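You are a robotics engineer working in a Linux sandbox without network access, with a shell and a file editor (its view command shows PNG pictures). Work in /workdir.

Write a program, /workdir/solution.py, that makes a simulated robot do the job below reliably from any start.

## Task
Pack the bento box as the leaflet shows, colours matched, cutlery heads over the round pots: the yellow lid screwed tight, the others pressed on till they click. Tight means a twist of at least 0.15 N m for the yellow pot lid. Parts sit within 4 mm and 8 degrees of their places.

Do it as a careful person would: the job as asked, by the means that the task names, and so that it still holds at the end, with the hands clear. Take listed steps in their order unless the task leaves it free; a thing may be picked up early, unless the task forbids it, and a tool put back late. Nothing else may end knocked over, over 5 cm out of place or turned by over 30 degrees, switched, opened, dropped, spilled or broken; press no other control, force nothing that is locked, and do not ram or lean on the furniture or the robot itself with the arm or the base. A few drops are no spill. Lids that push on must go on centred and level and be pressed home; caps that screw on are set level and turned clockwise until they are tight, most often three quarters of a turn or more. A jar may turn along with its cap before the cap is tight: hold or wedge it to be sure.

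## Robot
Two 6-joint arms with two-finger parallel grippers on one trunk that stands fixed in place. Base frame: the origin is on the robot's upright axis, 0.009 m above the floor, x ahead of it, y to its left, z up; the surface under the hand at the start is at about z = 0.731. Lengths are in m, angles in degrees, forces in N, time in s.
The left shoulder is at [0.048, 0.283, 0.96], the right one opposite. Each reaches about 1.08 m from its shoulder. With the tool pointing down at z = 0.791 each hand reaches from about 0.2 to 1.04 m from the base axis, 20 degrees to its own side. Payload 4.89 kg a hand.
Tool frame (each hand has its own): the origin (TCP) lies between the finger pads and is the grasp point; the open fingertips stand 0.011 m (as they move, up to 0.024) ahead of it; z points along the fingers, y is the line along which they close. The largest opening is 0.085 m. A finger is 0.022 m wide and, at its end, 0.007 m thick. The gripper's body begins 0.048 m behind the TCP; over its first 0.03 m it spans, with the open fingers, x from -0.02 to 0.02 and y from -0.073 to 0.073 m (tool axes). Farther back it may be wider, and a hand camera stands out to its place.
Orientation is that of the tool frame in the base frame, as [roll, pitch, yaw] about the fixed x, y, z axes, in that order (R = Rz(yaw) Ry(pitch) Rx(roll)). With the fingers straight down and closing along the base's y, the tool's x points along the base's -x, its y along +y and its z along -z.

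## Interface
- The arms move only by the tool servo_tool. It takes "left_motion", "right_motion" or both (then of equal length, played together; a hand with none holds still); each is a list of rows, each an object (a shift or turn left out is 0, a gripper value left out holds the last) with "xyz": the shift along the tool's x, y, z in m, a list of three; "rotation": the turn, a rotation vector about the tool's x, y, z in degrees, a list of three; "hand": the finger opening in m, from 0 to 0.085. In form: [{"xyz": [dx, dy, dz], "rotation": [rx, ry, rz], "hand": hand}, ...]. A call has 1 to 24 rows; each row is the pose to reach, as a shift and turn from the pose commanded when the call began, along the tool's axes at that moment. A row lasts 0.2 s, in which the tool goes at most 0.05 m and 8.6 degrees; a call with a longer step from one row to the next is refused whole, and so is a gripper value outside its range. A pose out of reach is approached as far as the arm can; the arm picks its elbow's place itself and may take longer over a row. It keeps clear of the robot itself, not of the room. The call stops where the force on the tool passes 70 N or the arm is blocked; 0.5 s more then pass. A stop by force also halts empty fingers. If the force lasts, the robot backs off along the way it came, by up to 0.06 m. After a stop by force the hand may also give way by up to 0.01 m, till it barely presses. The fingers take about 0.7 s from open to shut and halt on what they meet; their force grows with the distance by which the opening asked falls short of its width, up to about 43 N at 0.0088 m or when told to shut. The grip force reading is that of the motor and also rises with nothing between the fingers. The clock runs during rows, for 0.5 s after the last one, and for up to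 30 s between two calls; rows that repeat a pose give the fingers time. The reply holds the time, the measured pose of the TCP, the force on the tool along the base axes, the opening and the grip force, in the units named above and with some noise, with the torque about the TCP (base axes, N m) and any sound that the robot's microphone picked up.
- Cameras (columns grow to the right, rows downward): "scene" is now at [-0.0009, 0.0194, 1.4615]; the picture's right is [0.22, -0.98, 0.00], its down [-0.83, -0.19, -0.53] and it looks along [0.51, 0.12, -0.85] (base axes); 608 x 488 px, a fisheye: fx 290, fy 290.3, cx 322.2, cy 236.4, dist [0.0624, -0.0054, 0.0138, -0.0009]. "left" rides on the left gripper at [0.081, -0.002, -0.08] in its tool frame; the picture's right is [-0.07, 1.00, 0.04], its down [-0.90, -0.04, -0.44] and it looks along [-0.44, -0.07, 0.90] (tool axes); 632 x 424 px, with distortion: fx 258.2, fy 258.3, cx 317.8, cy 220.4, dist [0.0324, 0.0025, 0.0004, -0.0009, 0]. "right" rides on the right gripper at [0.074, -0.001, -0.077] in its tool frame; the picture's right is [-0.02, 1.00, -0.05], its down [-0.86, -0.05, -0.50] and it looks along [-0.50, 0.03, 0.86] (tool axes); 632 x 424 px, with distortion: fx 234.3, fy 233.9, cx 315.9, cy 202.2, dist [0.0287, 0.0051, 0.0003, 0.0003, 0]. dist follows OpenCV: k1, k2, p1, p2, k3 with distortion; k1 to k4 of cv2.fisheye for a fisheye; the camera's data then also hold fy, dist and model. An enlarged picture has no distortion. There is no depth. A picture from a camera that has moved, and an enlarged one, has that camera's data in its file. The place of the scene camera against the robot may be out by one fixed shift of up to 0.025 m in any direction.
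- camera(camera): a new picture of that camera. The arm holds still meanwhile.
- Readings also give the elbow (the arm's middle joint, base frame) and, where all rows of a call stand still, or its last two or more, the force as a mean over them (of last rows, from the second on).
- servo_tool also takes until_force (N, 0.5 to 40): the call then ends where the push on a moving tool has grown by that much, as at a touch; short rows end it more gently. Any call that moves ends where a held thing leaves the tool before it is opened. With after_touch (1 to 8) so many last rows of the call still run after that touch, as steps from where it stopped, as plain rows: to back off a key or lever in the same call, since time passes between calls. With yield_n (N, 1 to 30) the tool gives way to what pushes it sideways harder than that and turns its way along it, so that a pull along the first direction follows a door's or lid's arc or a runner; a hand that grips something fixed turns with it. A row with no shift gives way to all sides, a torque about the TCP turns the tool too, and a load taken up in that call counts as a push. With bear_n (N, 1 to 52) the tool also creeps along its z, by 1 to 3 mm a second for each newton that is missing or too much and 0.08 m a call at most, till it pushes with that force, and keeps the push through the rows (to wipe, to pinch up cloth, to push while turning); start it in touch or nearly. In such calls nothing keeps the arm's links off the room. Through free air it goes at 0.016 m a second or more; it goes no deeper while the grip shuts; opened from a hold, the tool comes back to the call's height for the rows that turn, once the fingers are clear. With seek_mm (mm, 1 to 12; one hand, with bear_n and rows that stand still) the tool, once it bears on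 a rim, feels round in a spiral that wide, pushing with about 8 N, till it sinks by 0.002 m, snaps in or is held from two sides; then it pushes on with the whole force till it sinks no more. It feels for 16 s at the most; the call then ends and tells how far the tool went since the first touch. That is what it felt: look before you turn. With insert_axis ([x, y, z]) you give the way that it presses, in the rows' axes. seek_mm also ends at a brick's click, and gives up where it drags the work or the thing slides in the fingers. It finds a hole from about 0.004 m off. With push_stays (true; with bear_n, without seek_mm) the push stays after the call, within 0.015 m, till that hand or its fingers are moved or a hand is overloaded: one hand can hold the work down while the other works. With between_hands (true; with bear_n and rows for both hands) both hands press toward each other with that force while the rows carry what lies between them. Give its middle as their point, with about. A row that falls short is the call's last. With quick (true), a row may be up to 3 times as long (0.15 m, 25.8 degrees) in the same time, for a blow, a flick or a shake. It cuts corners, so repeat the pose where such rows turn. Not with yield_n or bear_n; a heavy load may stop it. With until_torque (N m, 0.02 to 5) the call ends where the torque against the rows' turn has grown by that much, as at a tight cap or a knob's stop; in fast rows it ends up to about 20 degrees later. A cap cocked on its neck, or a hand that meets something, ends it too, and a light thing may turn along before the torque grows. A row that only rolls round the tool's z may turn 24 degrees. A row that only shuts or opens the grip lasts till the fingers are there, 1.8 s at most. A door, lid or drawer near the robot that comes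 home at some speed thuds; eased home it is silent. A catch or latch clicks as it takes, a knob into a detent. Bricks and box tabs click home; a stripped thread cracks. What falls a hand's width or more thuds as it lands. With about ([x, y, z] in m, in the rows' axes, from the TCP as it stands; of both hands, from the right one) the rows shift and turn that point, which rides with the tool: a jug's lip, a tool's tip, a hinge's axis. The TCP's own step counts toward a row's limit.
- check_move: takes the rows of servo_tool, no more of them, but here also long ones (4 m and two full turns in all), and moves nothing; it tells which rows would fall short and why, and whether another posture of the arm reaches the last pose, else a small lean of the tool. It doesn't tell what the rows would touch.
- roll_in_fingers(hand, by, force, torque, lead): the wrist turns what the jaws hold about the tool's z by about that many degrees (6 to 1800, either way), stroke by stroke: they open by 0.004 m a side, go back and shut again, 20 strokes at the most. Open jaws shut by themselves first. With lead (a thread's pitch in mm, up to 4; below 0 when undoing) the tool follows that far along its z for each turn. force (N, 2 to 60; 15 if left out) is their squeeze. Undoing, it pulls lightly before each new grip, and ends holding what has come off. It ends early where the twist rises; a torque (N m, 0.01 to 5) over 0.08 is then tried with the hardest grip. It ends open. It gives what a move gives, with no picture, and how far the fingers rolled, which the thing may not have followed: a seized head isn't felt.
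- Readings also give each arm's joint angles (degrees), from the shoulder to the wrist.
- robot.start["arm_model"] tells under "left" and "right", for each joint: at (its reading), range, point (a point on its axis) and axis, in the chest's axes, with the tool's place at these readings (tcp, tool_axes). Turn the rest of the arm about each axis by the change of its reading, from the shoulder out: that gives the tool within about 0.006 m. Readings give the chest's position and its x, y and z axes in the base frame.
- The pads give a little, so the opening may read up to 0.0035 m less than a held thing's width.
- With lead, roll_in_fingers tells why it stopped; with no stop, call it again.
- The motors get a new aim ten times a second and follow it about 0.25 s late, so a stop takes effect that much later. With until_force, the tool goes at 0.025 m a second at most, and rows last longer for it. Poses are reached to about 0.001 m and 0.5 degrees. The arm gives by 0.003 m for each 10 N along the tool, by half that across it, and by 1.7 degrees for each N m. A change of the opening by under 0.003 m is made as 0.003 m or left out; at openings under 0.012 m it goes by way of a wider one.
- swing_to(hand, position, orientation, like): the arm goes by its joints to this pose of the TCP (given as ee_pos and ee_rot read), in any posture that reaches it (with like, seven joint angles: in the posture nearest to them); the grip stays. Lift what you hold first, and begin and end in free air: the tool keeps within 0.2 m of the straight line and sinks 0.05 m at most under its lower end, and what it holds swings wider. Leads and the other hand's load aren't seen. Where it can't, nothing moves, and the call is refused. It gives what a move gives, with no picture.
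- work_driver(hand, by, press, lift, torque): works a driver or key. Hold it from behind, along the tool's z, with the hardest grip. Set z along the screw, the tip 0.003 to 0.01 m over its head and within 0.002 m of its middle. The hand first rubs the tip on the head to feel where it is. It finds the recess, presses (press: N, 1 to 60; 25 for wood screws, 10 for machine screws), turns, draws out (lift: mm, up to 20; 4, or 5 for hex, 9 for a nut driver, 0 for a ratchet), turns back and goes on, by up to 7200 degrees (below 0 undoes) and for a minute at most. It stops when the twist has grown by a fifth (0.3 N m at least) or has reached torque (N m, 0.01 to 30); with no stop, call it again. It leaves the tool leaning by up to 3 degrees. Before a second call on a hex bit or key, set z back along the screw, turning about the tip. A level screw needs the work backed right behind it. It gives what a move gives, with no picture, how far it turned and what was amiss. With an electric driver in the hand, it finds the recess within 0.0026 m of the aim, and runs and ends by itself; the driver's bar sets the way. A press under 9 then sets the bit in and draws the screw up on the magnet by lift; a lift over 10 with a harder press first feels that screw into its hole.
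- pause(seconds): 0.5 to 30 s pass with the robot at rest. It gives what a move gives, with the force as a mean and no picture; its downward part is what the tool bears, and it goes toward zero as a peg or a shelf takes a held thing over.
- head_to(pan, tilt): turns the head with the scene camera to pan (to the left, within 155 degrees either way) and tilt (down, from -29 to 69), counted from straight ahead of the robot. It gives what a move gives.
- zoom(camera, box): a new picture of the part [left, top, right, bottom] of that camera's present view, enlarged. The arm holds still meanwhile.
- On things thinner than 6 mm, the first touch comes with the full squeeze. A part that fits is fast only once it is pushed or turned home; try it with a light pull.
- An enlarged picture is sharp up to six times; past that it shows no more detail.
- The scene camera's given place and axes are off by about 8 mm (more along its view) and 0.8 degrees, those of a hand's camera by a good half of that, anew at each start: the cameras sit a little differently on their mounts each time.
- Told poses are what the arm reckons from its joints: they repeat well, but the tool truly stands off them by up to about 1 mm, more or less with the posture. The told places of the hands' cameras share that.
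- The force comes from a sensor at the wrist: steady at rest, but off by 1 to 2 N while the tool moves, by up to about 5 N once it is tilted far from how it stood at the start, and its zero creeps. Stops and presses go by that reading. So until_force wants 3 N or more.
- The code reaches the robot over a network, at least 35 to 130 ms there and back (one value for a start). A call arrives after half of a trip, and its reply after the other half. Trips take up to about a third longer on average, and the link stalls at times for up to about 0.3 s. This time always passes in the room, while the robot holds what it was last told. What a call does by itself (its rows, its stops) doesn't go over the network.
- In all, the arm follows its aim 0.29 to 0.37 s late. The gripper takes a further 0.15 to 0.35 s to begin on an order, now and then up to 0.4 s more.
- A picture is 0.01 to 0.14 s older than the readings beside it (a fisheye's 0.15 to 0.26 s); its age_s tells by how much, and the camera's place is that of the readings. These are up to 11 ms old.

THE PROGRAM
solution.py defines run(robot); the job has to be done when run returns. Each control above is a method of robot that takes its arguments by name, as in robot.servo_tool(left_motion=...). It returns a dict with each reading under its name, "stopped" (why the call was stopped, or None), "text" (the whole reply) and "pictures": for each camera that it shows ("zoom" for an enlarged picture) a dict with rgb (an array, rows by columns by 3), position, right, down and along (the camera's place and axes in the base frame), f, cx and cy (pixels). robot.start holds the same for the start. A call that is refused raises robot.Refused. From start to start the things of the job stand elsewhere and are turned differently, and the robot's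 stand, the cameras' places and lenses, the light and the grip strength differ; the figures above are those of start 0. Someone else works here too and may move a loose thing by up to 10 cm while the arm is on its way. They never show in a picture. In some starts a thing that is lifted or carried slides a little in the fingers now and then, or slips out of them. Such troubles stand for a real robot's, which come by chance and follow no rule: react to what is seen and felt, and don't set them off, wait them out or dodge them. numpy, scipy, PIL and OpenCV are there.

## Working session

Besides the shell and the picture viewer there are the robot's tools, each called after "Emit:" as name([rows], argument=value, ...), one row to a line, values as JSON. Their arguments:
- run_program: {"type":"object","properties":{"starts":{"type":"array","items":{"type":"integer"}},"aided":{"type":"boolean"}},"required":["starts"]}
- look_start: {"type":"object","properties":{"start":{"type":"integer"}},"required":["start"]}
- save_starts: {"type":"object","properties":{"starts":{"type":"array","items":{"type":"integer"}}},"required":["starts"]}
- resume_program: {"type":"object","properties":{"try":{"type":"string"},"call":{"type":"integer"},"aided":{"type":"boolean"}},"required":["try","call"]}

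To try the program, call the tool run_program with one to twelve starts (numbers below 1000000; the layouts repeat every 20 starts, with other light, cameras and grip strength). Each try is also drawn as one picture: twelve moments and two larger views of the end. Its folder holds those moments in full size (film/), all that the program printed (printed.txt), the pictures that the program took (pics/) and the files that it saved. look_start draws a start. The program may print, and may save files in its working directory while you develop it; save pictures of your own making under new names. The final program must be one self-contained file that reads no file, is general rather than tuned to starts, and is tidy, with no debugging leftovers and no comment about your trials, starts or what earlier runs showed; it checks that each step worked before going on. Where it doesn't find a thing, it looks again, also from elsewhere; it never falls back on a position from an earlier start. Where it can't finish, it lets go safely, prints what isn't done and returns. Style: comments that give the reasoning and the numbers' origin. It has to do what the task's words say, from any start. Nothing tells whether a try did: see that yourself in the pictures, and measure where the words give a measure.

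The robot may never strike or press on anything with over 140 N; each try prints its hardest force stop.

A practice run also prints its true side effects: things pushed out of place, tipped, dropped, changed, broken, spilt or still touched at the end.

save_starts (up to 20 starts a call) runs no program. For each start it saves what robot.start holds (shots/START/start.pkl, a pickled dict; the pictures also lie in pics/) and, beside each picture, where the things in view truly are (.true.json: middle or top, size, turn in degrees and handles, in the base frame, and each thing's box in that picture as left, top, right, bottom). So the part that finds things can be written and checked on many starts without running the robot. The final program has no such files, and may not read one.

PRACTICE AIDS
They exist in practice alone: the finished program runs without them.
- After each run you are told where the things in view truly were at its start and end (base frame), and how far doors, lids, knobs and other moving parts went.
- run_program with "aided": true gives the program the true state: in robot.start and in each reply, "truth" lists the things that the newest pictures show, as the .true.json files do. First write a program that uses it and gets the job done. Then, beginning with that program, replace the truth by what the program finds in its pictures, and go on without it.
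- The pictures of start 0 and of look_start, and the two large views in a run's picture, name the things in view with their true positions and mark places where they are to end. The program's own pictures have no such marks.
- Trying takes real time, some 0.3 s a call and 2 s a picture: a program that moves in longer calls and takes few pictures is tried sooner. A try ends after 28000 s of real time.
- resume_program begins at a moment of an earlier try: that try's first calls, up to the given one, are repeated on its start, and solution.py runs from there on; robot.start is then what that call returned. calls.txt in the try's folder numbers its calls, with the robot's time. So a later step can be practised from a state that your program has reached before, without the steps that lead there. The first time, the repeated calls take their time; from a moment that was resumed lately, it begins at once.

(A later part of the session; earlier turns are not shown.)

```bash
cd /workdir && cat src/e_job.py
```

```text
# ----------------------------------------------------------------------------------- the job

# What stays standing of the dividers' rack, round the place of each divider that has been taken.
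RACK = Shape((38, 11), 2, 22, 180, [rim('tint', rounded(38, 11, 2), 22)], [])
# Where a part that caught on its guides is tried next (tool axes): steps of about its play.
NUDGES = [pose_of((x * MM, y * MM, 0)) for x, y in (
    (0, 0.9), (0, -0.9), (1.4, 0), (-1.4, 0), (1.4, 0.9), (-1.4, -0.9), (1.4, -0.9), (-1.4, 0.9),
    (2.8, 0), (-2.8, 0))]
PATIENCE = 12       # setbacks in a row after which the job is given up
KNUCKLE = 0.036     # the knuckles, 38 mm above the fingertips, have to stay over the box's rim


@dataclass
class Part:
    """How a part is taken and where it goes, in nominal millimetres.  The places are those of the
    box's dots and slots and of the print on the rest; the levels add up from the parts' heights.

    width, tips, top: its width between the pads, the fingertips' lowest and highest level on it,
        and its height there.
    along: the places along it where it may be taken, the best first.
    on, places: what it goes on, and its places (x, y, z, yaw) in that thing's frame.
    entry, proud: the heights over its place at which it meets its guides, and up to which it may
        stand when it has been set between them.
    aside: how far the tool stands off (m, its x and y) so that the part does not hide its place.
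    offset: how far toward the camera the grasp is shifted, to leave room for the other hand.
    """

    width: float
    tips: tuple
    top: float
    along: tuple
    on: str = 'table'
    places: list = ()
    entry: float = 8
    proud: float = 8
    aside: tuple = (0, 0)
    offset: float = 0


PARTS = {
    'ice pack': Part(24, (24, 36), 44, (0,), 'box', [(0, 0, FLOOR, 90)], 68, 14),
    'fallen ice pack': Part(11.2, (19.7, 19.7), 24, (0,)),       # taken by its upper ribs
    'divider': Part(4, (26, 38), 44, (0, -12, 12), 'box',
                    [(x, 0, FLOOR, 0) for x in (-58.7, 58.7)], 68, 14, (0, 0.03)),
    'flat divider': Part(44, (1, 1), 4, (0,), offset=23),
    'cutlery rest': Part(54, (2, 2), 14, (0, -15, 15, -30, 30), 'box', [(0, 0, 48, 0)], 24, 3.5),
    'box lid': Part(16, (19, 27), 34.5, (0,), 'box', [(0, 0, 64.4, 0)], 8, 3.5, (0, 0.045)),
}
for piece, lane in LANES.items():       # taken between the rest's posts
    PARTS[piece] = Part(12, (2.5, 4), 9, (-22, -10, -38), 'cutlery rest',
                        [(-0.3, lane, REST_TOP, 0)], 8, 1.3, (0.035, 0))
    PARTS[f'overturned {piece}'] = replace(PARTS[piece], along=(-15,), offset=14)
for container, hue in COLOUR_OF.items():
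    # Round things go in with the fingers along the box, where there is the most room.
    oblong = SHAPES[container].symmetry > 0
    grips = (0, -8, 8) if oblong else (0,)
    PARTS[container] = Part(2 * SHAPES[container].half[1], (26, 33), 38, grips, 'box',
                            [(*SEATS[hue], FLOOR, 0 if oblong else 90)], 6, 2)
    length, width = 2 * SHAPES[container].half
    PARTS[f'fallen {container}'] = Part(length, (width - 34, width - 30), width, (0,))
    PARTS[f'{hue} lid'] = Part(2 * SHAPES[f'{hue} lid'].half[1], (5 if oblong else 3.5, 6), 11,
                               grips, container, [(0, 0, 30, 0)], 9,
                               6.8 if hue == 'yellow' else 4, (-0.045, 0))
    PARTS[f'overturned {hue} lid'] = replace(PARTS[f'{hue} lid'], along=(0,), offset=13 * oblong)


class Packer(Workplace):
    def __init__(self, robot):
        super().__init__(robot)
        self.to_do = [list(step) for step in STEPS]
        self.packed = {}        # name: pose in the box's frame
        self.racks = []
        self.failed_grasps = []

    def in_frame(self, x, y, z, yaw=0.0):
        return pose_of(np.multiply((x, y, z), self.mm), yaw)

    def stance(self, shape):
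        size = sized(np.eye(4), self.scale)
        return size @ shape.stance @ inverse(size)

    def place_of(self, name):
        """Where the next part of this name belongs, in the box's frame."""
        part = PARTS[name]
        place = self.in_frame(*part.places[self.to_do[0].count(name) - 1])
        if name == 'divider':       # its inner slot is in the ice pack, which has 1.5 mm of play
            inner, reach = self.packed['ice pack'][:2, 3], 100 * self.mm * np.sign(place[0, 3])
            return place @ pose_of((*inner / 2, 0), -np.degrees(inner[1] / reach))
        return place if part.on == 'box' else self.packed[part.on] @ place

    # ------------------------------------------------------------------------------- taking

    def obstacles(self, pose):
        """Points on all that stands round the part at pose."""
        things = [(SHAPES[name], place) for name, place in self.loose if apart(place, pose) > 0.015]
        things += [(SHAPES[name], self.box @ place) for name, place in self.packed.items()]
        things += [(BOX, self.box)] + [(RACK, place) for place in self.racks]
        return np.vstack([self.hull(*thing) for thing in things])

    def room(self, tool, opening, pose):
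        """The gap between the gripper and all that stands round the part at pose."""
        x, y, z = apply(inverse(tool), self.obstacles(pose)).T
        gaps = []
        for xs, ys, zs in gripper_blocks(opening):
            # Heights are known better than places, so a gap overhead counts threefold.
            gaps += [np.max([xs[0] - x, x - xs[1], ys[0] - y, y - ys[1], 3 * (z - zs[1])], 0).min(),
                     self.leaflet_gap(apply(tool, list(product(xs, ys, zs))))]
        return min(gaps)

    def gap(self, name, pose, place):
        """The level gap to all other things if the part at pose lay at place instead."""
        middles = [other[:3, 3] for _, other in self.loose] + [self.box[:3, 3]]
        points = apply(inverse(place), np.vstack([self.obstacles(pose), middles]))
        return (abs(points[:, :2]) - SHAPES[name].half * self.mm).max(1).min()

    def best_grasp(self, name, pose):
        """(merit, hand, tool pose, opening) of the grasp with the most room."""
        part, shape = PARTS[name], SHAPES[name]
        width = part.width * self.mm
        over_rim = self.table + BOX_HEIGHT * self.mm - KNUCKLE - pose[2, 3]
        low, high = np.multiply(part.tips, self.mm)
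        if name in COLOUR_OF:
            low = max(low, over_rim - FLOOR * self.mm)
        tips = [low, np.clip(over_rim, low, high)]
        hand = self.hand_for(pose)
        grasps = []
        # The camera allows the hand a lean of 30 degrees toward it and 60 away from it, which
        # makes the quarter turn that sets a fallen part upright.
        fallen = 'fallen' in name
        lean = pivoted((0.011, 0, tip_reach(width)), (0, -30 * fallen, 0))
        turns = range(-180, 180, shape.symmetry if fallen else 180 if shape.symmetry else 15)
        for along, tip, turn in product(part.along, tips, turns):
            grip = tool_pose((along * self.mm, 0, tip + tip_reach(width)), turn) @ lean
            tools = [pose @ grip @ self.in_frame(part.offset, 0, 0)]
            if shape.symmetry == 360 and name == upright(name):
                tools.append(self.box @ self.place_of(name) @ grip)
            # Costs are in metres of room.  Slight ones: a second-best spot, a camera toward the
            # leaflet, a flipped wrist, a grasp that has failed.  What a joint forbids costs 1.
            cost = (MM * (part.along.index(along) + tips.index(tip))
                    + 2 * MM * (yaw_of(tools[0]) / 180) ** 2
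                    + 3 * MM * hand.is_near(tools[0]) + (hand.distance(tools[0]) > REACH)
                    + sum(abs(wrap(hand.wrist(tool) + 180 * (hand.is_near(tool) != hand.flipped)))
                          > WRIST_RANGE for tool in tools)
                    + 10 * MM * sum(apart(tool, tools[0]) < 4 * MM
                                    and abs(turn_between(tool, tools[0])[2]) < 20
                                    for tool in self.failed_grasps))
            # The jaws open 6 mm a side wider than the part, or 3.5 mm where it is cramped, but
            # never to under 12 mm, where they would first open wider.  5 mm of room are plenty.
            for play in (0.012, 0.007) if width > 0.01 else (0.012,):
                merit = min(self.room(tools[0], width + play, pose), 0.005) + 0.3 * play - cost
                grasps.append((merit, hand, tools[0], width + play))
        return max(grasps, key=lambda grasp: grasp[0])

    def hide_packed(self, pictures):
        """Mask those of this step's parts that are in place, as they look like the next one."""
        for picture, name in product(pictures, self.packed.keys() & STEPS[-len(self.to_do)]):
            picture.hide(self.hull(SHAPES[name], self.box @ self.packed[name], 1.5))

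    def ways(self):
        """The names of this step's parts, for each way that they may lie."""
        return [name for name in SHAPES if upright(name) in self.to_do[0]]

    def recognise(self, picture, pose, distance, heights):
        """The best match near a pose among this step's parts, as (quality, name, pose), or None.
        A tilted outline fits more easily than a level one, so more is asked of it."""
        self.hide_packed([picture])
        found = [(quality - self.distrust(name, place) / 4, name, place)
                 for name, z in product(self.ways(), heights)
                 for quality, place in self.find(name, picture, around(pose, distance), z)]
        if all(quality <= FOUND for quality, _, _ in found):
            fits = [(name, *fit_askew(SHAPES[name], self.scale, picture, place))
                    for quality, name, place in found if quality > 0.15 and name == upright(name)]
            found = [(quality - 0.15, name, place) for name, quality, place in fits
                     if tilt_of(place) < 30]
        found = sorted((entry for entry in found if entry[0] > FOUND), key=lambda entry: entry[0])
        if not found:
            return None
        return found[-1][0], *self.way_up(picture, [entry[1:] for entry in found])

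    def way_up(self, picture, matches):
        """The last and best of the matches (name, pose), unless a tell-tale edge says otherwise."""
        name, pose = matches[-1]
        for way in TELLTALES.keys() & {upright(name), f'overturned {upright(name)}'}:
            place = dict(matches).get(way, pose)
            if fit_pose(TELLTALES[way], self.scale, [picture], place, (0.3, 0.3, 0), (0, 0, 0),
                        1.0)[1] > 1 / 3:
                return way, place
        return upright(name) if name in TELLTALES else name, pose

    def forget(self, pose):
        self.loose = [entry for entry in self.loose if apart(entry[1], pose) > 0.015]

    def note(self, name, pose):
        self.forget(pose)
        self.loose.append((name, pose))

    def doubt(self, name, pose, reason):
        """A close look has not borne out a part's place."""
        self.disproved.append((upright(name), pose))
        raise Setback(f'the {name} {reason}')

    def wanted(self):
        """This step's parts whose places are known."""
        return [entry for entry in self.loose if upright(entry[0]) in self.to_do[0]]

    def sweep(self):
        """Matches of this step's parts that the hands see: in the box, then all over the table.
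        It ends early at a match that is beyond doubt."""
        levels = np.array((FLOOR, 34, 42, 48, 56))      # the box's floor and what may stand on it
        spots = [(self.box, 0.1, self.table + levels * self.mm)]
        spots += [(pose_of((x, y, 0)), 0.18, [self.stand_height(self.to_do[0][0])])
                  for y, x in product((-0.02, -0.26, -0.5, 0.22, 0.46), (0.42, 0.62, 0.78))]
        for spot, distance, heights in spots:
            hand = self.hand_for(spot)
            self.make_ready(hand)
            tool = tool_pose((*spot[:2, 3], self.clear_height + 0.07), 0)
            hand.travel(self.before_leaflet(tool), self.clear_height, opening=0.085)
            seen = self.recognise(hand.look(), spot, distance, heights)
            if seen:
                yield seen
                if seen[0] > SURE:
                    return

    def look_about(self):
        """Look for this step's parts with the head and, failing that, with the hands."""
        pictures = self.head_pictures()
        self.spot_box(pictures)
        lying = [name for name in self.ways() if name != upright(name)]
        self.survey(pictures, sum(self.to_do, lying))
        if not self.wanted():
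            seen = max(self.sweep(), key=lambda entry: entry[0], default=None)
            if seen is None:
                raise Setback(f'no {self.to_do[0][0]} is to be seen')
            self.note(*seen[1:])

    def approach(self):
        """Bring a hand over one of this step's parts, and follow the part until it is seen to lie
        still right under the fingers.  Returns its name, its pose, the grasp and the picture."""
        if not self.wanted():
            self.look_about()
        name, pose = noted = max(self.wanted(), key=lambda entry: (     # each part taken makes room
            entry[0] in self.to_do[0], self.best_grasp(*entry)[0]))
        grasp = self.best_grasp(name, pose)
        for near in (False, True, True, True):
            _, hand, tool, opening = grasp
            if hand.distance(tool) > REACH:
                break
            self.make_ready(hand, hand.is_near(tool))
            height = self.clear_height + (0 if near else 0.04)
            try:
                hand.travel(tool_pose((*tool[:2, 3], height), yaw_of(tool)), height, opening=0.085)
            except Setback:
                self.failed_grasps.append(tool)
                break
            picture = hand.look(self.hull(SHAPES[name], pose, 25))
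            seen = (self.recognise(picture, pose, 0.016, [pose[2, 3]])
                    or self.recognise(hand.look(), pose, 0.13, [pose[2, 3]]))
            if seen is None:
                break
            still = near and apart(seen[2], pose) < 3 * MM
            self.forget(pose)
            _, name, pose = seen
            self.note(name, pose)
            grasp = self.best_grasp(name, pose)
            if still and grasp[1] is hand:
                return name, pose, grasp, picture
        self.forget(pose)
        self.doubt(*noted, 'is not where it was seen')

    def grips(self, hand, name):
        """Close the fingers, gently on the thin cups.  Returns whether the part is between them."""
        width = PARTS[name].width * self.mm
        squeeze = 0.004 if name in COLOUR_OF else 0.012
        hand.holding = None
        hand.fingers(width - squeeze)
        if -0.75 * min(squeeze, width, 0.006) < hand.opening - width < 2 * MM:
            hand.holding = name
        return hand.holding == name

    def drag_clear(self, hand, name, pose):
        """Slide a flat part to where there is room to grip it, under the shut fingertips."""
        def merit(shift):
< truncated lines 285-445 >
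...me].without_foot()
        self.hide_packed(pictures)
        pose, support = fit_pose(shape, self.scale, pictures, self.box @ self.packed[name],
                                 (*shift, 0), (0, 0, 1 if shape.symmetry else 0), 3.0)
        if support > LIKELY:
            self.packed[name] = inverse(self.box) @ pose

    def sight(self, hand, name, held):
        """From over the rim, measure the box, what the part goes on, and the held part."""
        part, cover = PARTS[name], self.hull(SHAPES[name], held, 4)
        pictures = [self.find_box(hand, self.over(self.goal_for(hand, name, held), name, held),
                                  part.aside[1], cover)]
        if name == 'divider':
            self.remeasure('ice pack', pictures, (1.5, 0))
        elif part.on != 'box':
            hover = self.over(self.goal_for(hand, name, held, yaw_of(hand.pose)), name, held)
            hand.move(hover @ pose_of((*part.aside, 0)))
            base = self.hull(SHAPES[part.on], self.box @ self.packed[part.on], 12)
            pictures.append(hand.look(base, cover=cover))
            # The hand hides all that would tell where the rest lies lengthwise.
            self.remeasure(part.on, pictures, (0 if name in LANES else 1, 1))
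        return self.sight_held(hand, name, held)

    def lower(self, hand, goal, part, nudges, seek=False, slid=0.0):
        """Lower the held part until it stands.  If it catches on its guides, it is lifted and
        tried a little aside, or with seek slid about on them.  Returns whether it stands at the
        right depth.  slid: how far it seems to have slid down in the fingers, which is unsure."""
        def height():       # the pads give by 0.1 mm a newton
            return hand.position[2] - goal[2, 3] + 0.1 * MM * hand.force[2]

        def set_down(tool):
            hand.feel(raised(tool, beyond - 1.5 * MM), step=1.5 * MM)
            if proud < height() < proud + 2.5 * MM:     # it may just hang askew in the fingers
                hand.bear(8)

        proud, beyond = part.proud * self.mm + slid / 5, -3.5 * MM - slid
        # A finger's sloping back may brush the box's rim on the way, which stops the first call.
        hand.feel(raised(goal, part.entry * self.mm + 3 * MM), step=4 * MM)
        set_down(goal)
        if seek and height() > proud:
            hand.bear(8, seek_mm=4)
        for nudge in nudges:
            if height() > proud:
                hand.relax()
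                hand.move(raised(hand.aim, 3 * MM), raised(goal @ nudge, height() + 4 * MM))
                set_down(goal @ nudge)
        return beyond < height() <= proud and np.linalg.norm(turn_between(goal, hand.pose)) < 4

    def box_is_there(self, hand, name, held):
        """Whether the box has stood still while the hand went down into it."""
        picture = hand.look(cover=self.hull(SHAPES[name], held))
        self.hide_packed([picture])
        return any(fit_pose(shape, self.scale, [picture], self.box, (2, 2, 0.3), (0, 0, 2))[1]
                   > LIKELY for shape in (BOX, DOTS))

    def off_the_wall(self, name, goal, held):
        """A finger is 13 mm thick, and a tub's lid leaves a nominal 12.4 mm to the box's wall.  So
        the hand leans inward, about the lid's inner edge; once let go, the lid drops level."""
        inward = np.sign((self.box - goal)[:3, 3] @ goal[:3, 1])
        lean = 2.3 * max(0, 13.3 - 12.4 * self.scale)
        edge = (0, inward * SHAPES[name].half[1] * self.mm, held[2, 3])
        return goal @ pivoted(edge, (inward * lean, 0, 0))

    def nudges(self, name, goal):
        """A divider's outer end enters its slot first, so it is first swung about that end."""
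        if name != 'divider':
            return NUDGES
        place = self.place_of(name)
        end = (np.sign(place[0, 3]) * SHAPES[name].half[0] * self.mm, 0, 0)
        end = apply(inverse(goal) @ self.box @ place, end)
        return [pivoted(end, (0, 0, turn)) for turn in (-0.5, 0.5)] + NUDGES

    def set_in(self, hand, name, held):
        """Bring the held part into its place; the fingers stay shut."""
        part = PARTS[name]
        cramped, depth = part.on.endswith('tub'), held[2, 3]
        for attempt in range(3):
            held = self.sight(hand, name, held)
            if held[2, 3] < depth + 2 * MM:     # the picture tells depth only to within 2 mm
                held[2, 3] = depth
            goal = self.goal_for(hand, name, held, yaw_of(hand.pose))
            if cramped:
                goal = self.off_the_wall(name, goal, held)
            hover = self.over(goal, name, held)
            hand.move(hover, step=0.02)
            # A part that has slid in the fingers also stops high, so it is soon looked at again.
            # Seeking can swivel a long part in the fingers, so there it comes last.
            if self.lower(hand, goal, part, self.nudges(name, goal)[:None if attempt else 4],
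                          seek=attempt >= (0 if cramped else 1 if 'lid' in name else 2),
                          slid=held[2, 3] - depth):
                if apart(hand.pose, goal) > 3 * MM:     # seeking drags the light box along
                    self.box[:2, 3] += (hand.pose - goal)[:2, 3]
                on_floor = part.places[0][2] == FLOOR   # where the depth is right anywhere
                if attempt or not on_floor or self.box_is_there(hand, name, held):
                    return
            hand.move(raised(hand.aim, 0.01), hover, step=0.008)
        raise Setback(f'the {name} does not go in')

    def put_down(self, hand, name, tool):
        """Set the held part down with the tool at this pose or, failing that, where it is."""
        above = raised(tool, self.carry_height(name) - self.table)
        try:
            hand.travel(self.before_leaflet(above, SHAPES[name].half), above[2, 3] + 0.02)
            hand.move(above)
            self.lower(hand, tool, PARTS[name], NUDGES)
        except Setback:
            if self.grips(hand, name):
                hand.holding = None
                hand.feel(at_height(hand.aim, tool[2, 3]))

    def set_aside(self, hand, name, held, place):
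        """Part with what the hand holds, if it still does; at that place if it can."""
        if self.grips(hand, name):
            self.put_down(hand, name, place @ inverse(held))
        below = hand.pose @ held
        self.let_go(hand, name)
        self.loose.append((upright(name), pose_of((*below[:2, 3], place[2, 3]), yaw_of(below))))

    def free_place(self, hand, name, pose, held):
        """Where a part that was taken at pose can stand upright, with room for it and the hand."""
        def standing(x, y):
            # Where the hand will lean far, it leans outward, so that the wrist's links stay high.
            sideways = hand.heading(np.array((x, y + 0.22 * hand.sign))) + 90 - 90 * hand.sign
            return pose_of((x, y, self.table), sideways if tilt_of(pose) > 45 else yaw_of(pose))

        def merit(place):
            tool = place @ inverse(held)
            gap = min(self.gap(name, pose, place), self.room(tool, 0.085, pose),
                      self.leaflet_gap(self.hull(SHAPES[name], place)), 0.025)
            return (gap - 0.02 * apart(place, pose) - (abs(hand.wrist(tool)) > WRIST_RANGE)
                    - (not 0.32 < hand.distance(tool) < (FLIPPED_REACH if hand.flipped else REACH)))

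        return max((standing(x, hand.sign * y) for x in np.arange(0.32, 0.72, 0.02)
                    for y in np.arange(0, 0.43, 0.02)), key=merit)

    def let_go(self, hand, name):
        """Open by the gripper's least step, as there is little room in the box."""
        hand.holding = None
        hand.relax()
        width = PARTS[name].width * self.mm
        for play in (3, 5.5, 8):        # a finger may halt on the box's wall
            hand.fingers(max(width + play * MM, 0.014))
            if hand.opening > width + 1.2 * MM:
                break
        self.withdraw(hand)

    def withdraw(self, hand):
        if hand.position[2] < self.clear_height + 0.02:
            hand.move(backed(hand.aim, 0.015), step=0.004)
            hand.rise(max(0.01, self.clear_height - hand.position[2]))

    def lean_on(self, hand, name, yaw):
        """Set the shut fingertips on the middle of a lid.  Returns how high the lid stands."""
        pose = self.box @ self.place_of(name)
        goal = tool_pose(pose[:3, 3] + (PARTS[name].top * self.mm + tip_reach(0)) * UP, yaw)
        hand.move(at_height(goal, hand.position[2]))
        if hand.opening > 2 * MM:
            hand.fingers(0)
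        if not hand.feel(raised(goal, 0.008), step=5 * MM):
            hand.feel(raised(goal, -0.004), step=1.5 * MM)
        height = hand.position[2] - goal[2, 3]
        if not -2.5 * MM < height < (PARTS[name].proud + 1) * self.mm:
            raise Setback(f'the {name} does not lie true')
        return height

    def press_home(self, hand, name, clicks):
        """Press until the lid has clicked, or at least has sunk as it does then.  Push fits take
        up to 45 N."""
        height = self.lean_on(hand, name, yaw_of(hand.pose))
        for force in (15, 30, 52):
            hand.bear(force)
            if hand.clicks > clicks:
                break
        hand.lift_off()
        if hand.clicks == clicks:
            sunk = height - self.lean_on(hand, name, yaw_of(hand.pose))
            hand.lift_off()
            if sunk < 0.9 * MM:
                raise Setback(f'the {name} does not click')

    def screw_tight(self, hand):
        """There is no room to hold the pot, so it is wedged by pressing it on the box's floor.
        A grip slides at 25 N, too little for that, so the fingertips turn the lid from on top.
        Each newton holds the pot with about 0.006 N m."""
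        def stroke(force, torque):
            heights.append(self.lean_on(hand, 'yellow lid', 72))
            stopped = hand.screw(144, force, torque)
            hand.lift_off()
            return stopped

        heights = []
        if not (any(stroke(30, 0.12) and heights[-1] < 2.5 * MM for _ in range(8))
                and any(stroke(52, torque) for torque in (0.24, 0.24, 0.21, 0.18, 0.16))):
            raise Setback('the yellow lid does not get tight')

    def rides_on_stop(self, shape, picture, pose):
        """Whether a piece of cutlery lies with its head on the lane's stop, which is 6 mm high."""
        tipped, _ = fit_pose(shape, self.scale, [picture], pose, (2, 2, 0), (0, 3, 2),
                             pivot=pose @ self.in_frame(-shape.half[0], 0, 0))
        return 2 * shape.half[0] * tipped[2, 0] > 3 or apart(tipped, pose) > 3 * MM

    def inspect(self, hand, name):
        """Check in a picture that the part is in its place, and note its exact pose."""
        shape, place = SHAPES[name].without_foot(), self.place_of(name)
        enough = 0.45 if name in ('ice pack', 'divider', *LANES) else 0.65     # guides shade these
        for side, turn in enumerate((0, 90)):
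            above = tool_pose((*hand.position[:2], self.clear_height + 0.03),
                              yaw_of(self.box @ place) + turn)
            # Cutlery is looked at from its handle's end, all else from the robot's side.
            if abs(hand.wrist(above)) > WRIST_RANGE if name in LANES else abs(yaw_of(above)) > 90:
                above = above @ pose_of(yaw=180)
            hand.travel(above, above[2, 3], opening=0.085)
            pictures = [] if name == 'box lid' else [self.find_box(hand, above)]
            above[:2, 3] = (self.box @ place)[:2, 3]
            back = shape.half[side] * self.mm - hand.mount[0, 3] - 0.012    # camera over its end
            hand.move(above @ pose_of((back, 0, 0)))
            pictures.append(hand.look(self.hull(shape, self.box @ place, 12)))
            pose, support = fit_pose(shape, self.scale, pictures[-1:], self.box @ place, (2, 2, 0),
                                     (0, 0, 2 if shape.symmetry else 0), 3.0)
            if support < enough or colour_match(shape, self.scale, pictures[-1], pose) < FOUND:
                continue
            if name in LANES:
                if self.rides_on_stop(shape, pictures[-1], pose):
                    break
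                for picture in pictures:        # the rest may have slid along with it
                    picture.hide(self.hull(shape, pose, 1.5))
                self.remeasure('cutlery rest', pictures, (2, 2))
            if apart(pose, self.box @ self.place_of(name)) < 3.5 * MM:
                self.packed[name] = inverse(self.box) @ pose
                return
        self.loose.append((name, self.box @ place))
        raise Setback(f'the {name} is not seen in its place')

    def pack_one(self):
        """Pack one part of the present step."""
        hand, name, pose = self.take()
        held, clicks = inverse(hand.pose) @ pose, hand.clicks
        squared = inverse(tool_pose(hand.position, yaw_of(hand.pose))) @ pose
        squared[1, 3], squared[:3, :3] = 0, squared[:3, :3].round()     # as the pads leave it
        fallback = pose
        try:
            self.lift(hand, upright(name), pose)
            if name.startswith(('flat', 'overturned')):
                hand, held = self.hand_over(hand, name, held)
                name, pose = upright(name), hand.parking @ held
                fallback = self.free_place(hand, name, pose, held)
                self.park(hand)
            elif hand.flipped or tilt_of(pose) > 3:
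                fallback = self.free_place(hand, upright(name), pose, held)
            if fallback is not pose:    # such grasps are of no use at the box
                raise Setback(f'the {name} has to be set down for another grasp')
            self.set_in(hand, name, squared)
            if name == 'yellow lid':    # the fingers keep it level until its thread has caught
                hand.screw(48, 8, 0.15)
        except Setback:
            self.set_aside(hand, name, held, fallback)
            raise
        self.let_go(hand, name)
        if name == 'yellow lid':
            self.screw_tight(hand)
        elif name.endswith('lid'):
            self.press_home(hand, name, clicks)
        if name.endswith('lid') and hand.clicks > clicks:       # it can be nowhere but home
            self.packed[name] = self.place_of(name)
        else:
            self.inspect(hand, name)
        self.to_do[0].remove(name)
        self.to_do = [step for step in self.to_do if step]

    def pack(self):
        setbacks = 0
        while self.to_do:
            try:
                self.pack_one()
                setbacks = 0
            except Setback as setback:
                setbacks += 1
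                if setbacks == PATIENCE:
                    raise
                print(f'{setback}; trying again')
                for hand in self.hands:
                    self.withdraw(hand)
                if setbacks % 3 == 0:       # so that everything is looked for afresh
                    self.loose = []
```

```bash
cd /workdir && sed -n 283,447p src/e_job.py
```

```text
        """Slide a flat part to where there is room to grip it, under the shut fingertips."""
        def merit(shift):
            place = shift @ pose
            gap = min(self.gap(name, pose, place), 3 * MM)
            return self.best_grasp(name, place)[0] + 3 * gap - 0.01 * apart(place, pose)

        self.forget(pose)
        steps = np.linspace(-0.03, 0.03, 7)
        shift = max((pose_of((x, y, 0)) for x, y in product(steps, steps)), key=merit)
        middle = pose[:3, 3] + tip_reach(0) * UP
        tools = [tool_pose(middle, hand.heading(middle) + turn) for turn in range(-150, 151, 15)]
        tool = max(tools, key=lambda tool: self.room(raised(tool, 7 * self.mm), 0, pose))
        self.withdraw(hand)
        hand.move(at_height(tool, self.clear_height), opening=0)
        hand.feel(tool, step=3 * MM)
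        if hand.position[2] < middle[2] + (PARTS[name].top + 3) * self.mm:
            hand.follow(hand.line(hand.aim, shift @ hand.aim, 4 * MM), bear_n=6)
        hand.lift_off()
        self.loose.append((name, shift @ pose))

    def take(self):
        """Grip one of this step's parts.  Returns the hand, the part's name and its pose."""
        name, pose, (_, hand, tool, opening), high_view = self.approach()
        shape, top = SHAPES[name], pose[2, 3] + PARTS[name].top * self.mm
        # The last look is with the fingertips 4 mm over the part, as it may still be moved.
        hover = backed(tool, (top - tool[2, 3]) / -tool[2, 2] + tip_reach(opening) + 4 * MM)
        hand.move(at_height(hover, self.clear_height), opening=opening)
        met = hand.feel(hover, step=5 * MM)
        low_view = hand.look(self.hull(shape, pose, 12))
        seen, support = fit_standing(shape, self.scale, [low_view], pose, rise=0)
        if support < LIKELY or apart(seen, pose) > 4 * MM:
            self.doubt(name, pose, 'is no longer where it was seen')
        # A part that has fallen may stand on something; two views give its level within 2 mm.
        level = fit_standing(shape, self.scale, [high_view, low_view], seen, rise=5)[0]
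        if abs(level - seen)[2, 3] > 3 * MM:
            seen = level
        tool = pose_of((seen - pose)[:3, 3]) @ tool
        if met or hand.feel(tool, step=3 * MM) or not self.grips(hand, name):
            self.failed_grasps.append(tool)
            hand.fingers(opening)
            if top < self.table + 15 * self.mm and self.room(tool, opening, pose) < 2 * MM:
                self.drag_clear(hand, name, pose)
            raise Setback(f'the fingers did not get round the {name}')
        self.forget(pose)
        if name == 'divider':
            self.racks.append(at_height(seen, self.table))
        if not shape.symmetry:
            seen[:3, :3] = (tool @ DOWNWARD)[:3, :3]
        if 'fallen' in name:        # its top is the side toward the camera
            seen = seen @ pose_of(yaw=180 * (seen[:3, 0] @ tool[:3, 0] < 0)) @ self.stance(shape)
        return hand, name, seen

    def lift(self, hand, name, pose):
        underside = self.hull(SHAPES[name], pose)[:, 2].min()
        above = raised(hand.aim, self.carry_height(name) - underside)
        hand.rise(0.02, step=0.006)
        hand.move(above, self.before_leaflet(above, SHAPES[name].half), step=0.015)

    def before_leaflet(self, tool, half=0):
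        """The nearest pose from which the hand, with a part of this half size, can be turned and
        moved aside freely."""
        radius = max(np.linalg.norm(half) * self.mm, 0.07)
        overlap = (inverse(self.leaflet) @ tool)[0, 3] + radius - 0.03   # it leans away that far
        return pose_of(-max(overlap, 0) * self.leaflet[:3, 0]) @ tool

    def second_grasp(self, name, pose, offer):
        """Where the other hand takes a part that is held out at pose, by the tool at offer: from
        the part's top, beside the first hand's pads or across them, with its camera on the
        robot's side.  Returns the tool's pose and that of the part's upright frame."""
        part, shape, proper = PARTS[name], SHAPES[name], PARTS[upright(name)]
        top = max((pose @ pose_of(yaw=turn) @ self.stance(shape) for turn in (0, shape.symmetry)),
                  key=lambda frame: frame[2, 2])
        level = proper.tips[1] * self.mm + tip_reach(proper.width * self.mm)
        beside = pose_of(-part.offset * self.mm * offer[:3, 0])
        tools = [beside @ top @ tool_pose((part.along[0] * self.mm, 0, level), turn)
                 for turn in ((0, 180) if shape.symmetry else (-90, 90))]
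        return min(tools, key=lambda tool: tool[0, 0]), top

    def hand_over(self, giver, name, held):
        """Set a part upright by passing it to the other hand.  Returns that hand and the part's
        pose in it.  Straight across, both wrists would be in their singular posture, so the first
        hand points a little up and to the rear."""
        taker, sign = self.other(giver), giver.sign
        offer = (pose_of((0.48, 0, self.table + 0.28), -25 * sign)
                 @ pivoted((0, 0, 0), (-110 * sign, 0, 0)) @ tool_pose((0, 0, 0), 20 * sign))
        tool, pose = self.second_grasp(name, offer @ held, offer)
        self.park(giver)
        try:
            giver.move(backed(offer, 0.08), offer)
            taker.move(backed(tool, 0.08), backed(tool, 0.03),
                       opening=PARTS[upright(name)].width * self.mm + 0.02)
            if taker.feel(tool) or not self.grips(taker, upright(name)):
                raise Setback(f'the {taker.side} hand did not get hold of the {name}')
        finally:
            empty = giver if taker.holding else taker
            empty.holding = None
            empty.fingers(empty.opening + 0.015)
            empty.move(backed(empty.aim, 0.08), step=0.015)
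            self.park(empty)
        return taker, inverse(tool) @ pose

    # ------------------------------------------------------------------------------ placing

    def carry_height(self, name):
        """Height of a carried part's underside: low, in case it should fall, but clear of the
        box's rim however far it may slide down between the pads."""
        slide = (PARTS[name].top - PARTS[name].tips[0]) * self.mm
        return self.table + BOX_HEIGHT * self.mm + slide + 0.006

    def over(self, goal, name, held):
        return raised(goal, self.carry_height(name) - (goal @ held)[2, 3])

    def goal_for(self, hand, name, held, like=None):
        """The tool pose that puts the held part in its place; of equal ones, the nearest to the
        yaw 'like', else the one with the camera on the robot's side."""
        turns = (0,) if SHAPES[name].symmetry == 360 else (0, 180)
        place = self.box @ self.place_of(name)
        goals = [place @ pose_of(yaw=turn) @ inverse(held) for turn in turns]
        return min(goals, key=lambda goal: (abs(hand.wrist(goal)) > WRIST_RANGE,
                                            abs(wrap(yaw_of(goal) - (like or 0)))))

    def find_box(self, hand, tool, aside=0.0, cover=None):
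        """Measure the box with the tool at this height and turn.  The camera sees little behind
        itself, so it goes over the near wall.  cover: what the hand holds, in the tool's frame."""
        for enough in (0.7, 0.45):
            back = abs((inverse(self.box) @ tool)[:2, 0]) @ BOX_HALF * self.mm - hand.mount[0, 3]
            station = pose_of((*(self.box - tool)[:2, 3], 0)) @ tool
            hand.travel(station @ pose_of((back - 0.005, aside, 0)), station[2, 3])
            picture = hand.look(self.hull(BOX, self.box, 15), cover=cover)
            pose, support = fit_pose(BOX, self.scale, [picture], self.box, (2, 2, 0.3), (0, 0, 2))
            if support > enough:
                self.note_box(pose)
                return picture
            self.spot_box([hand.look(cover=cover),
                           self.head_picture(self.hull(BOX, self.box, 120))])
        raise Setback('the box is not where it was')

    def sight_held(self, hand, name, held):
        """The part's pose in the hand.  It may have slid down between the pads, less likely in
        any other way, so a move is believed only where it fits the picture that much better."""
        shape = SHAPES[name]
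        picture = hand.look(self.hull(shape, hand.pose @ held, 14))

        def fit(along, drop, free_along, free_drop):
            guess = hand.pose @ pose_of((along * MM, 0, drop * MM)) @ held
            return fit_pose(shape, self.scale, [picture], guess, (free_along, 0.4, free_drop),
                            (0.1, free_along / 8, 0.2 if shape.symmetry else 0), pivot=hand.pose)

        def merit(entry):
            move = inverse(hand.pose) @ entry[0] @ inverse(held)
            along, _, drop = move[:3, 3] / MM
            return entry[1] - 0.03 * (abs(along) + tilt_of(move) + max(-drop, 0.2 * drop))

        fits = [fit(0, 0, 0.5, 0.2)] + [fit(0, drop, 0.2, 5) for drop in (0, 5, 10, 15)]
        fits += [fit(along, 4, 5, 5) for along in (0, -6, 6)]
        pose, support = max(fits, key=merit)
        if support < FOUND:
            raise Setback(f'the {name} is not seen in the fingers')
        return inverse(hand.pose) @ pose

    def remeasure(self, name, pictures, shift):
        """Update the pose of a packed part that may have shifted (mm, along and across it)."""
        shape = RIBS if name == 'ice pack' else SHAPES[name].without_foot()
        self.hide_packed(pictures)
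        pose, support = fit_pose(shape, self.scale, pictures, self.box @ self.packed[name],
```

```bash
cd /workdir && sed -n 401,470p runs/064_start189/detail.txt | cut -c1-220; cat dev/v.sh
```

```text
==== state 311 left [['green lid', 'brown lid', 'red lid']] cpu 60
312 r move<travel<approach 10  p [519.9 -318.3 887.8] [179.8 0.2 -170.2] F [0.7 -0.6 0.5] T [0.09 0.09 -0.01] w 84.9/0 
    313 search green lid [1.00 1.00 0.99 0.26 0.26 0.26] [519.7 -318.4 736.6] 9.9
    313 search overturned green lid [1.00 1.00 1.00 1.00 0.49 0.26] [519.5 -318.4 737.0] 9.9
    313 fit way_up other 0.00 d [0.0 0.0 0.0] [0.0 0.0 -0.0] at [519.6 -318.4 737.4] 9.9
314 r move<travel<approach 5  p [519.2 -318.2 847.4] [179.8 0.2 -170.2] F [-0.2 -0.2 0.4] T [0.03 -0.05 0.02] w 84.9/0 
    315 search green lid [0.99 0.99 0.99 0.99 0.26 0.26] [519.7 -318.3 737.0] 9.9
    315 search overturned green lid [0.99 0.99 0.99 0.99 0.28 0.26] [519.6 -318.3 737.0] 9.9
    315 fit way_up other 0.00 d [0.0 0.0 0.0] [0.0 0.0 0.0] at [519.8 -318.3 737.4] 9.9
== approach green lid [519.8 -318.3 737.4] 9.9 merit 8.6 room 9.2
316 r move<take 2  p [519.1 -318.0 847.5] [-179.7 0.1 -170.2] F [0.6 -0.3 0.4] T [0.04 0.05 0.01] w 62.7/0 
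317 r feel<take 16 {'until_force': 4.0} p [519.6 -318.1 769.8] [-179.7 0.1 -170.2] F [0.5 -0.5 0.3] T [0.09 0.05 0.00] w 62.7/0 
    318 fit take green lid 1.00 d [-0.5 -0.0 0.0] [0.0 0.0 0.0] at [519.2 -318.4 737.4] 9.9
    315 fit take green lid 0.99 d [1.1 -0.0 -1.7] [0.0 0.0 -0.0] at [520.4 -318.2 735.7] 9.9
319 r feel<take 3 {'until_force': 4.0} p [519.7 -318.1 762.5] [179.8 -0.2 -170.2] F [0.9 -0.9 0.7] T [0.14 0.12 0.01] w 62.7/0 
320 r fingers<grips<take 2  p [519.7 -318.1 762.6] [179.8 -0.2 -170.2] F [0.8 -0.9 0.6] T [0.15 0.10 0.00] w 51.3/39 
321 r move<rise<lift 5  p [519.4 -318.3 782.9] [179.8 -0.2 -170.2] F [0.5 -0.8 -0.7] T [0.11 0.07 0.00] w 51.3/39 
322 r move<lift 6  p [519.0 -318.1 839.6] [179.8 -0.2 -170.2] F [0.4 -1.2 -1.0] T [0.18 0.03 -0.02] w 51.3/39 
323 r move<travel<find_box 14  p [649.5 -136.3 839.0] [-179.8 0.0 -98.3] F [0.5 -0.8 0.1] T [0.13 0.05 0.01] w 51.3/39 
    324 fit find_box box 1.00 d [-0.2 0.0 0.3] [0.0 0.0 0.0] at [651.8 -121.0 737.6] -98.2
325 r move<sight<set_in 5  p [704.5 -27.7 839.4] [-179.8 0.0 -98.3] F [1.1 -0.9 0.1] T [0.14 0.12 -0.01] w 51.3/39 
    324 fit remeasure lettuce tub 0.79 d [-0.3 0.3 0.0] [0.0 0.0 -0.1] at [698.6 -72.3 741.1] -98.2
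    327 fit held green lid 0.84 d [0.3 0.2 -0.1] [-0.0 0.0 -0.1] at [704.3 -27.9 814.0] 81.6
    327 fit held green lid 0.84 d [0.3 0.2 -0.1] [-0.0 0.0 -0.1] at [704.3 -27.9 814.1] 81.6
    327 fit held green lid 0.84 d [0.3 0.2 4.9] [-0.0 0.0 -0.1] at [704.3 -27.9 814.1] 81.6
    327 fit held green lid 0.84 d [0.3 0.2 9.9] [-0.0 0.0 -0.1] at [704.3 -27.9 814.0] 81.6
    327 fit held green lid 0.84 d [0.3 0.2 14.9] [-0.0 0.0 -0.1] at [704.3 -27.9 814.0] 81.6
    327 fit held green lid 0.84 d [0.8 0.2 3.2] [-0.0 0.1 -0.1] at [704.5 -27.4 813.4] 81.6
    327 fit held green lid 0.84 d [-5.2 0.2 3.2] [-0.0 0.1 -0.2] at [704.5 -27.4 813.4] 81.5
    327 fit held green lid 0.27 d [-1.2 0.3 3.9] [0.0 -0.8 0.1] at [703.2 -35.3 814.1] 81.8
== held green lid seen [-0.3 0.2 0.1] tilt 0.2
328 r move<set_in 4  p [697.3 -72.2 838.7] [-175.9 -0.2 -98.3] F [1.1 0.2 0.2] T [-0.01 0.15 0.00] w 51.3/39 
329 r feel<lower 8 {'until_force': 4.0} p [697.0 -71.9 806.9] [-175.9 -0.2 -98.3] F [0.6 -0.6 0.5] T [0.11 0.14 0.03] w 51.3/39 
330 r feel<set_down<lower 11 {'until_force': 4.0} p [697.0 -72.0 799.6] [-176.0 -0.2 -98.3] F [1.2 -0.5 1.2] T [0.10 0.20 -0.01] w 51.3/39 stopped in row 8 (
331 r bear<set_down<lower<set_in 8 {'bear_n': 8} p [697.1 -71.9 799.5] [-176.1 0.0 -98.2] F [0.2 -2.1 8.7] T [0.18 0.46 0.01] w 51.3/39 
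332 r bear<lower<set_in 8 {'bear_n': 8, 'seek_mm': 4} p [694.4 -77.2 796.8] [-174.8 0.6 -100.2] F [4.9 -2.9 9.6] T [0.24 0.43 0.11] w 51.3/38 the right tool went since the first touch: [-0.0027, -0.005, -0.0024]
== lower green lid True off [5.7 1.6 -1.1] [1.0 -0.4 2.1]
333 r relax<let_go 3  p [693.9 -76.8 797.4] [-174.7 0.5 -100.2] F [1.9 -1.0 4.7] T [0.19 0.25 0.09] w 51.3/39 
334 r fingers<let_go 2  p [693.7 -76.8 797.5] [-174.8 0.4 -100.3] F [-0.1 -0.6 -0.4] T [0.12 0.20 0.05] w 52.8/0 
335 r move<withdraw<let_go 5  p [692.0 -76.6 810.4] [-174.7 0.5 -100.3] F [1.0 -0.3 -0.7] T [0.06 0.12 0.00] w 54.0/0 
336 r move<rise<withdraw 4  p [691.0 -76.4 847.3] [-174.7 0.4 -100.3] F [0.4 -0.6 -0.9] T [0.12 0.05 0.00] w 54.0/0 
337 r move<lean_on 2  p [696.0 -77.9 847.5] [-179.8 0.0 -100.3] F [0.7 -0.3 0.2] T [0.06 0.09 0.01] w 54.0/0 
338 r fingers<lean_on<press_home 2  p [696.0 -78.0 847.4] [-179.8 0.0 -100.3] F [0.7 -0.3 0.1] T [0.05 0.08 0.00] w 0.0/31 
339 r feel<lean_on 8 {'until_force': 4.0} p [696.3 -77.7 811.2] [-179.8 0.0 -100.3] F [1.3 -0.5 0.8] T [0.10 0.19 0.01] w 0.0/31 
340 r feel<lean_on 9 {'until_force': 4.0} p [696.4 -77.6 808.8] [-179.8 0.0 -100.3] F [0.6 -0.4 2.1] T [0.08 0.08 0.02] w 0.0/31 stopped in row 5 (
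!!!! 340 the green lid does not lie true; trying again
341 r move<withdraw 5  p [696.3 -77.7 823.4] [-179.8 0.0 -100.3] F [1.0 -0.8 -0.5] T [0.12 0.12 0.01] w 0.0/32 
342 r move<rise<withdraw 3  p [696.2 -77.9 847.5] [-179.8 0.0 -100.3] F [1.0 -0.6 -1.0] T [0.09 0.13 -0.01] w 0.0/31 
343 r move<travel<approach 24  p [547.6 -390.5 887.4] [179.9 -0.1 108.1] F [1.3 0.1 0.3] T [-0.01 0.19 0.00] w 85.2/0 
344 r move<travel<approach 3  p [539.5 -406.0 887.6] [-180.0 -0.1 101.3] F [0.8 0.1 0.5] T [0.00 0.11 -0.01] w 85.2/0 
    345 search brown lid [1.00 1.00 0.48 0.33 0.33 0.21] [540.8 -406.2 737.4] 101.4
    345 search overturned brown lid [1.00 1.00 0.50 0.33 0.33 0.27] [540.8 -406.1 737.4] 101.4
    345 fit way_up other 0.00 d [0.0 0.0 0.0] [0.0 0.0 0.0] at [540.8 -406.1 737.4] 101.4
346 r move<travel<approach 5  p [540.1 -406.1 848.0] [180.0 -0.1 101.4] F [0.9 -0.7 0.2] T [0.12 0.12 -0.01] w 85.2/0 
    347 search brown lid [1.00 1.00 0.99 0.33 0.33 0.21] [540.9 -406.0 737.3] 101.4
    347 search overturned brown lid [1.00 1.00 1.00 0.33 0.33 0.22] [540.8 -405.9 737.3] 101.4
    347 fit way_up other 0.00 d [0.0 0.0 0.0] [0.0 0.0 -0.0] at [540.8 -405.9 737.4] 101.4
== approach brown lid [540.9 -406.1 737.4] 101.4 merit 8.2 room 77.7
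348 r move<take 2  p [540.1 -406.1 848.1] [180.0 -0.1 101.4] F [0.3 -0.5 0.2] T [0.09 0.03 -0.01] w 63.3/0 
349 r feel<take 16 {'until_force': 4.0} p [540.8 -406.8 770.0] [180.0 -0.1 101.4] F [0.8 -0.3 0.2] T [0.05 0.11 0.00] w 63.3/0 
    350 fit take brown lid 0.98 d [-0.1 -0.3 0.0] [0.0 0.0 0.1] at [541.2 -406.1 737.4] 101.5
    347 fit take brown lid 0.97 d [0.1 0.1 -0.0] [0.0 0.0 -0.0] at [541.1 -406.1 737.3] 101.5
351 r feel<take 3 {'until_force': 4.0} p [540.7 -406.6 763.4] [180.0 -0.1 101.4] F [1.4 -0.4 0.7] T [0.09 0.18 0.00] w 63.3/0 
352 r fingers<grips<take 2  p [540.7 -406.7 762.5] [-179.9 0.4 101.4] F [1.1 -0.4 1.3] T [0.08 0.16 0.00] w 51.3/39 
353 r move<rise<lift 5  p [541.2 -406.5 783.0] [-179.9 0.4 101.4] F [0.9 -0.8 -0.8] T [0.12 0.13 -0.01] w 51.3/39 
354 r move<lift 6  p [540.9 -406.5 839.6] [-179.9 0.4 101.4] F [0.6 -0.8 -0.7] T [0.14 0.09 0.00] w 51.3/39 
355 r move<travel<find_box 24  p [647.1 -141.0 839.3] [-179.9 0.0 -98.6] F [1.1 -0.2 -0.4] T [0.04 0.13 0.00] w 51.3/39 
356 r move<travel<find_box 2  p [646.8 -140.9 839.3] [-179.9 0.0 -98.6] F [1.2 -0.6 -0.4] T [0.11 0.14 -0.02] w 51.3/38 
    357 fit find_box box 1.00 d [-2.1 -1.7 0.2] [0.0 0.0 -1.6] at [648.0 -124.1 737.6] -99.9
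358 r move<sight<set_in 5  p [626.4 -18.7 839.1] [-179.9 -0.1 -100.1] F [1.1 -0.4 0.4] T [0.09 0.14 0.02] w 51.3/38 
# compact view of a run's detail: v.sh RUN FROM TO
awk -v a=${2:-0} -v b=${3:-9999} '{ if ($1 ~ /^[0-9]+$/) n=$1; if (n>=a && n<=b) print }' /workdir/runs/${1%_*}_start$(echo $1 | grep -q _ && echo ${1#*_} || echo "*")/detail.txt | grep -v "travel<\|<take .*/0 $\|rise<take" | sed "s/{'until_force': 4.0}//; s/  */ /g" | cut -c1-${W:-260}
```

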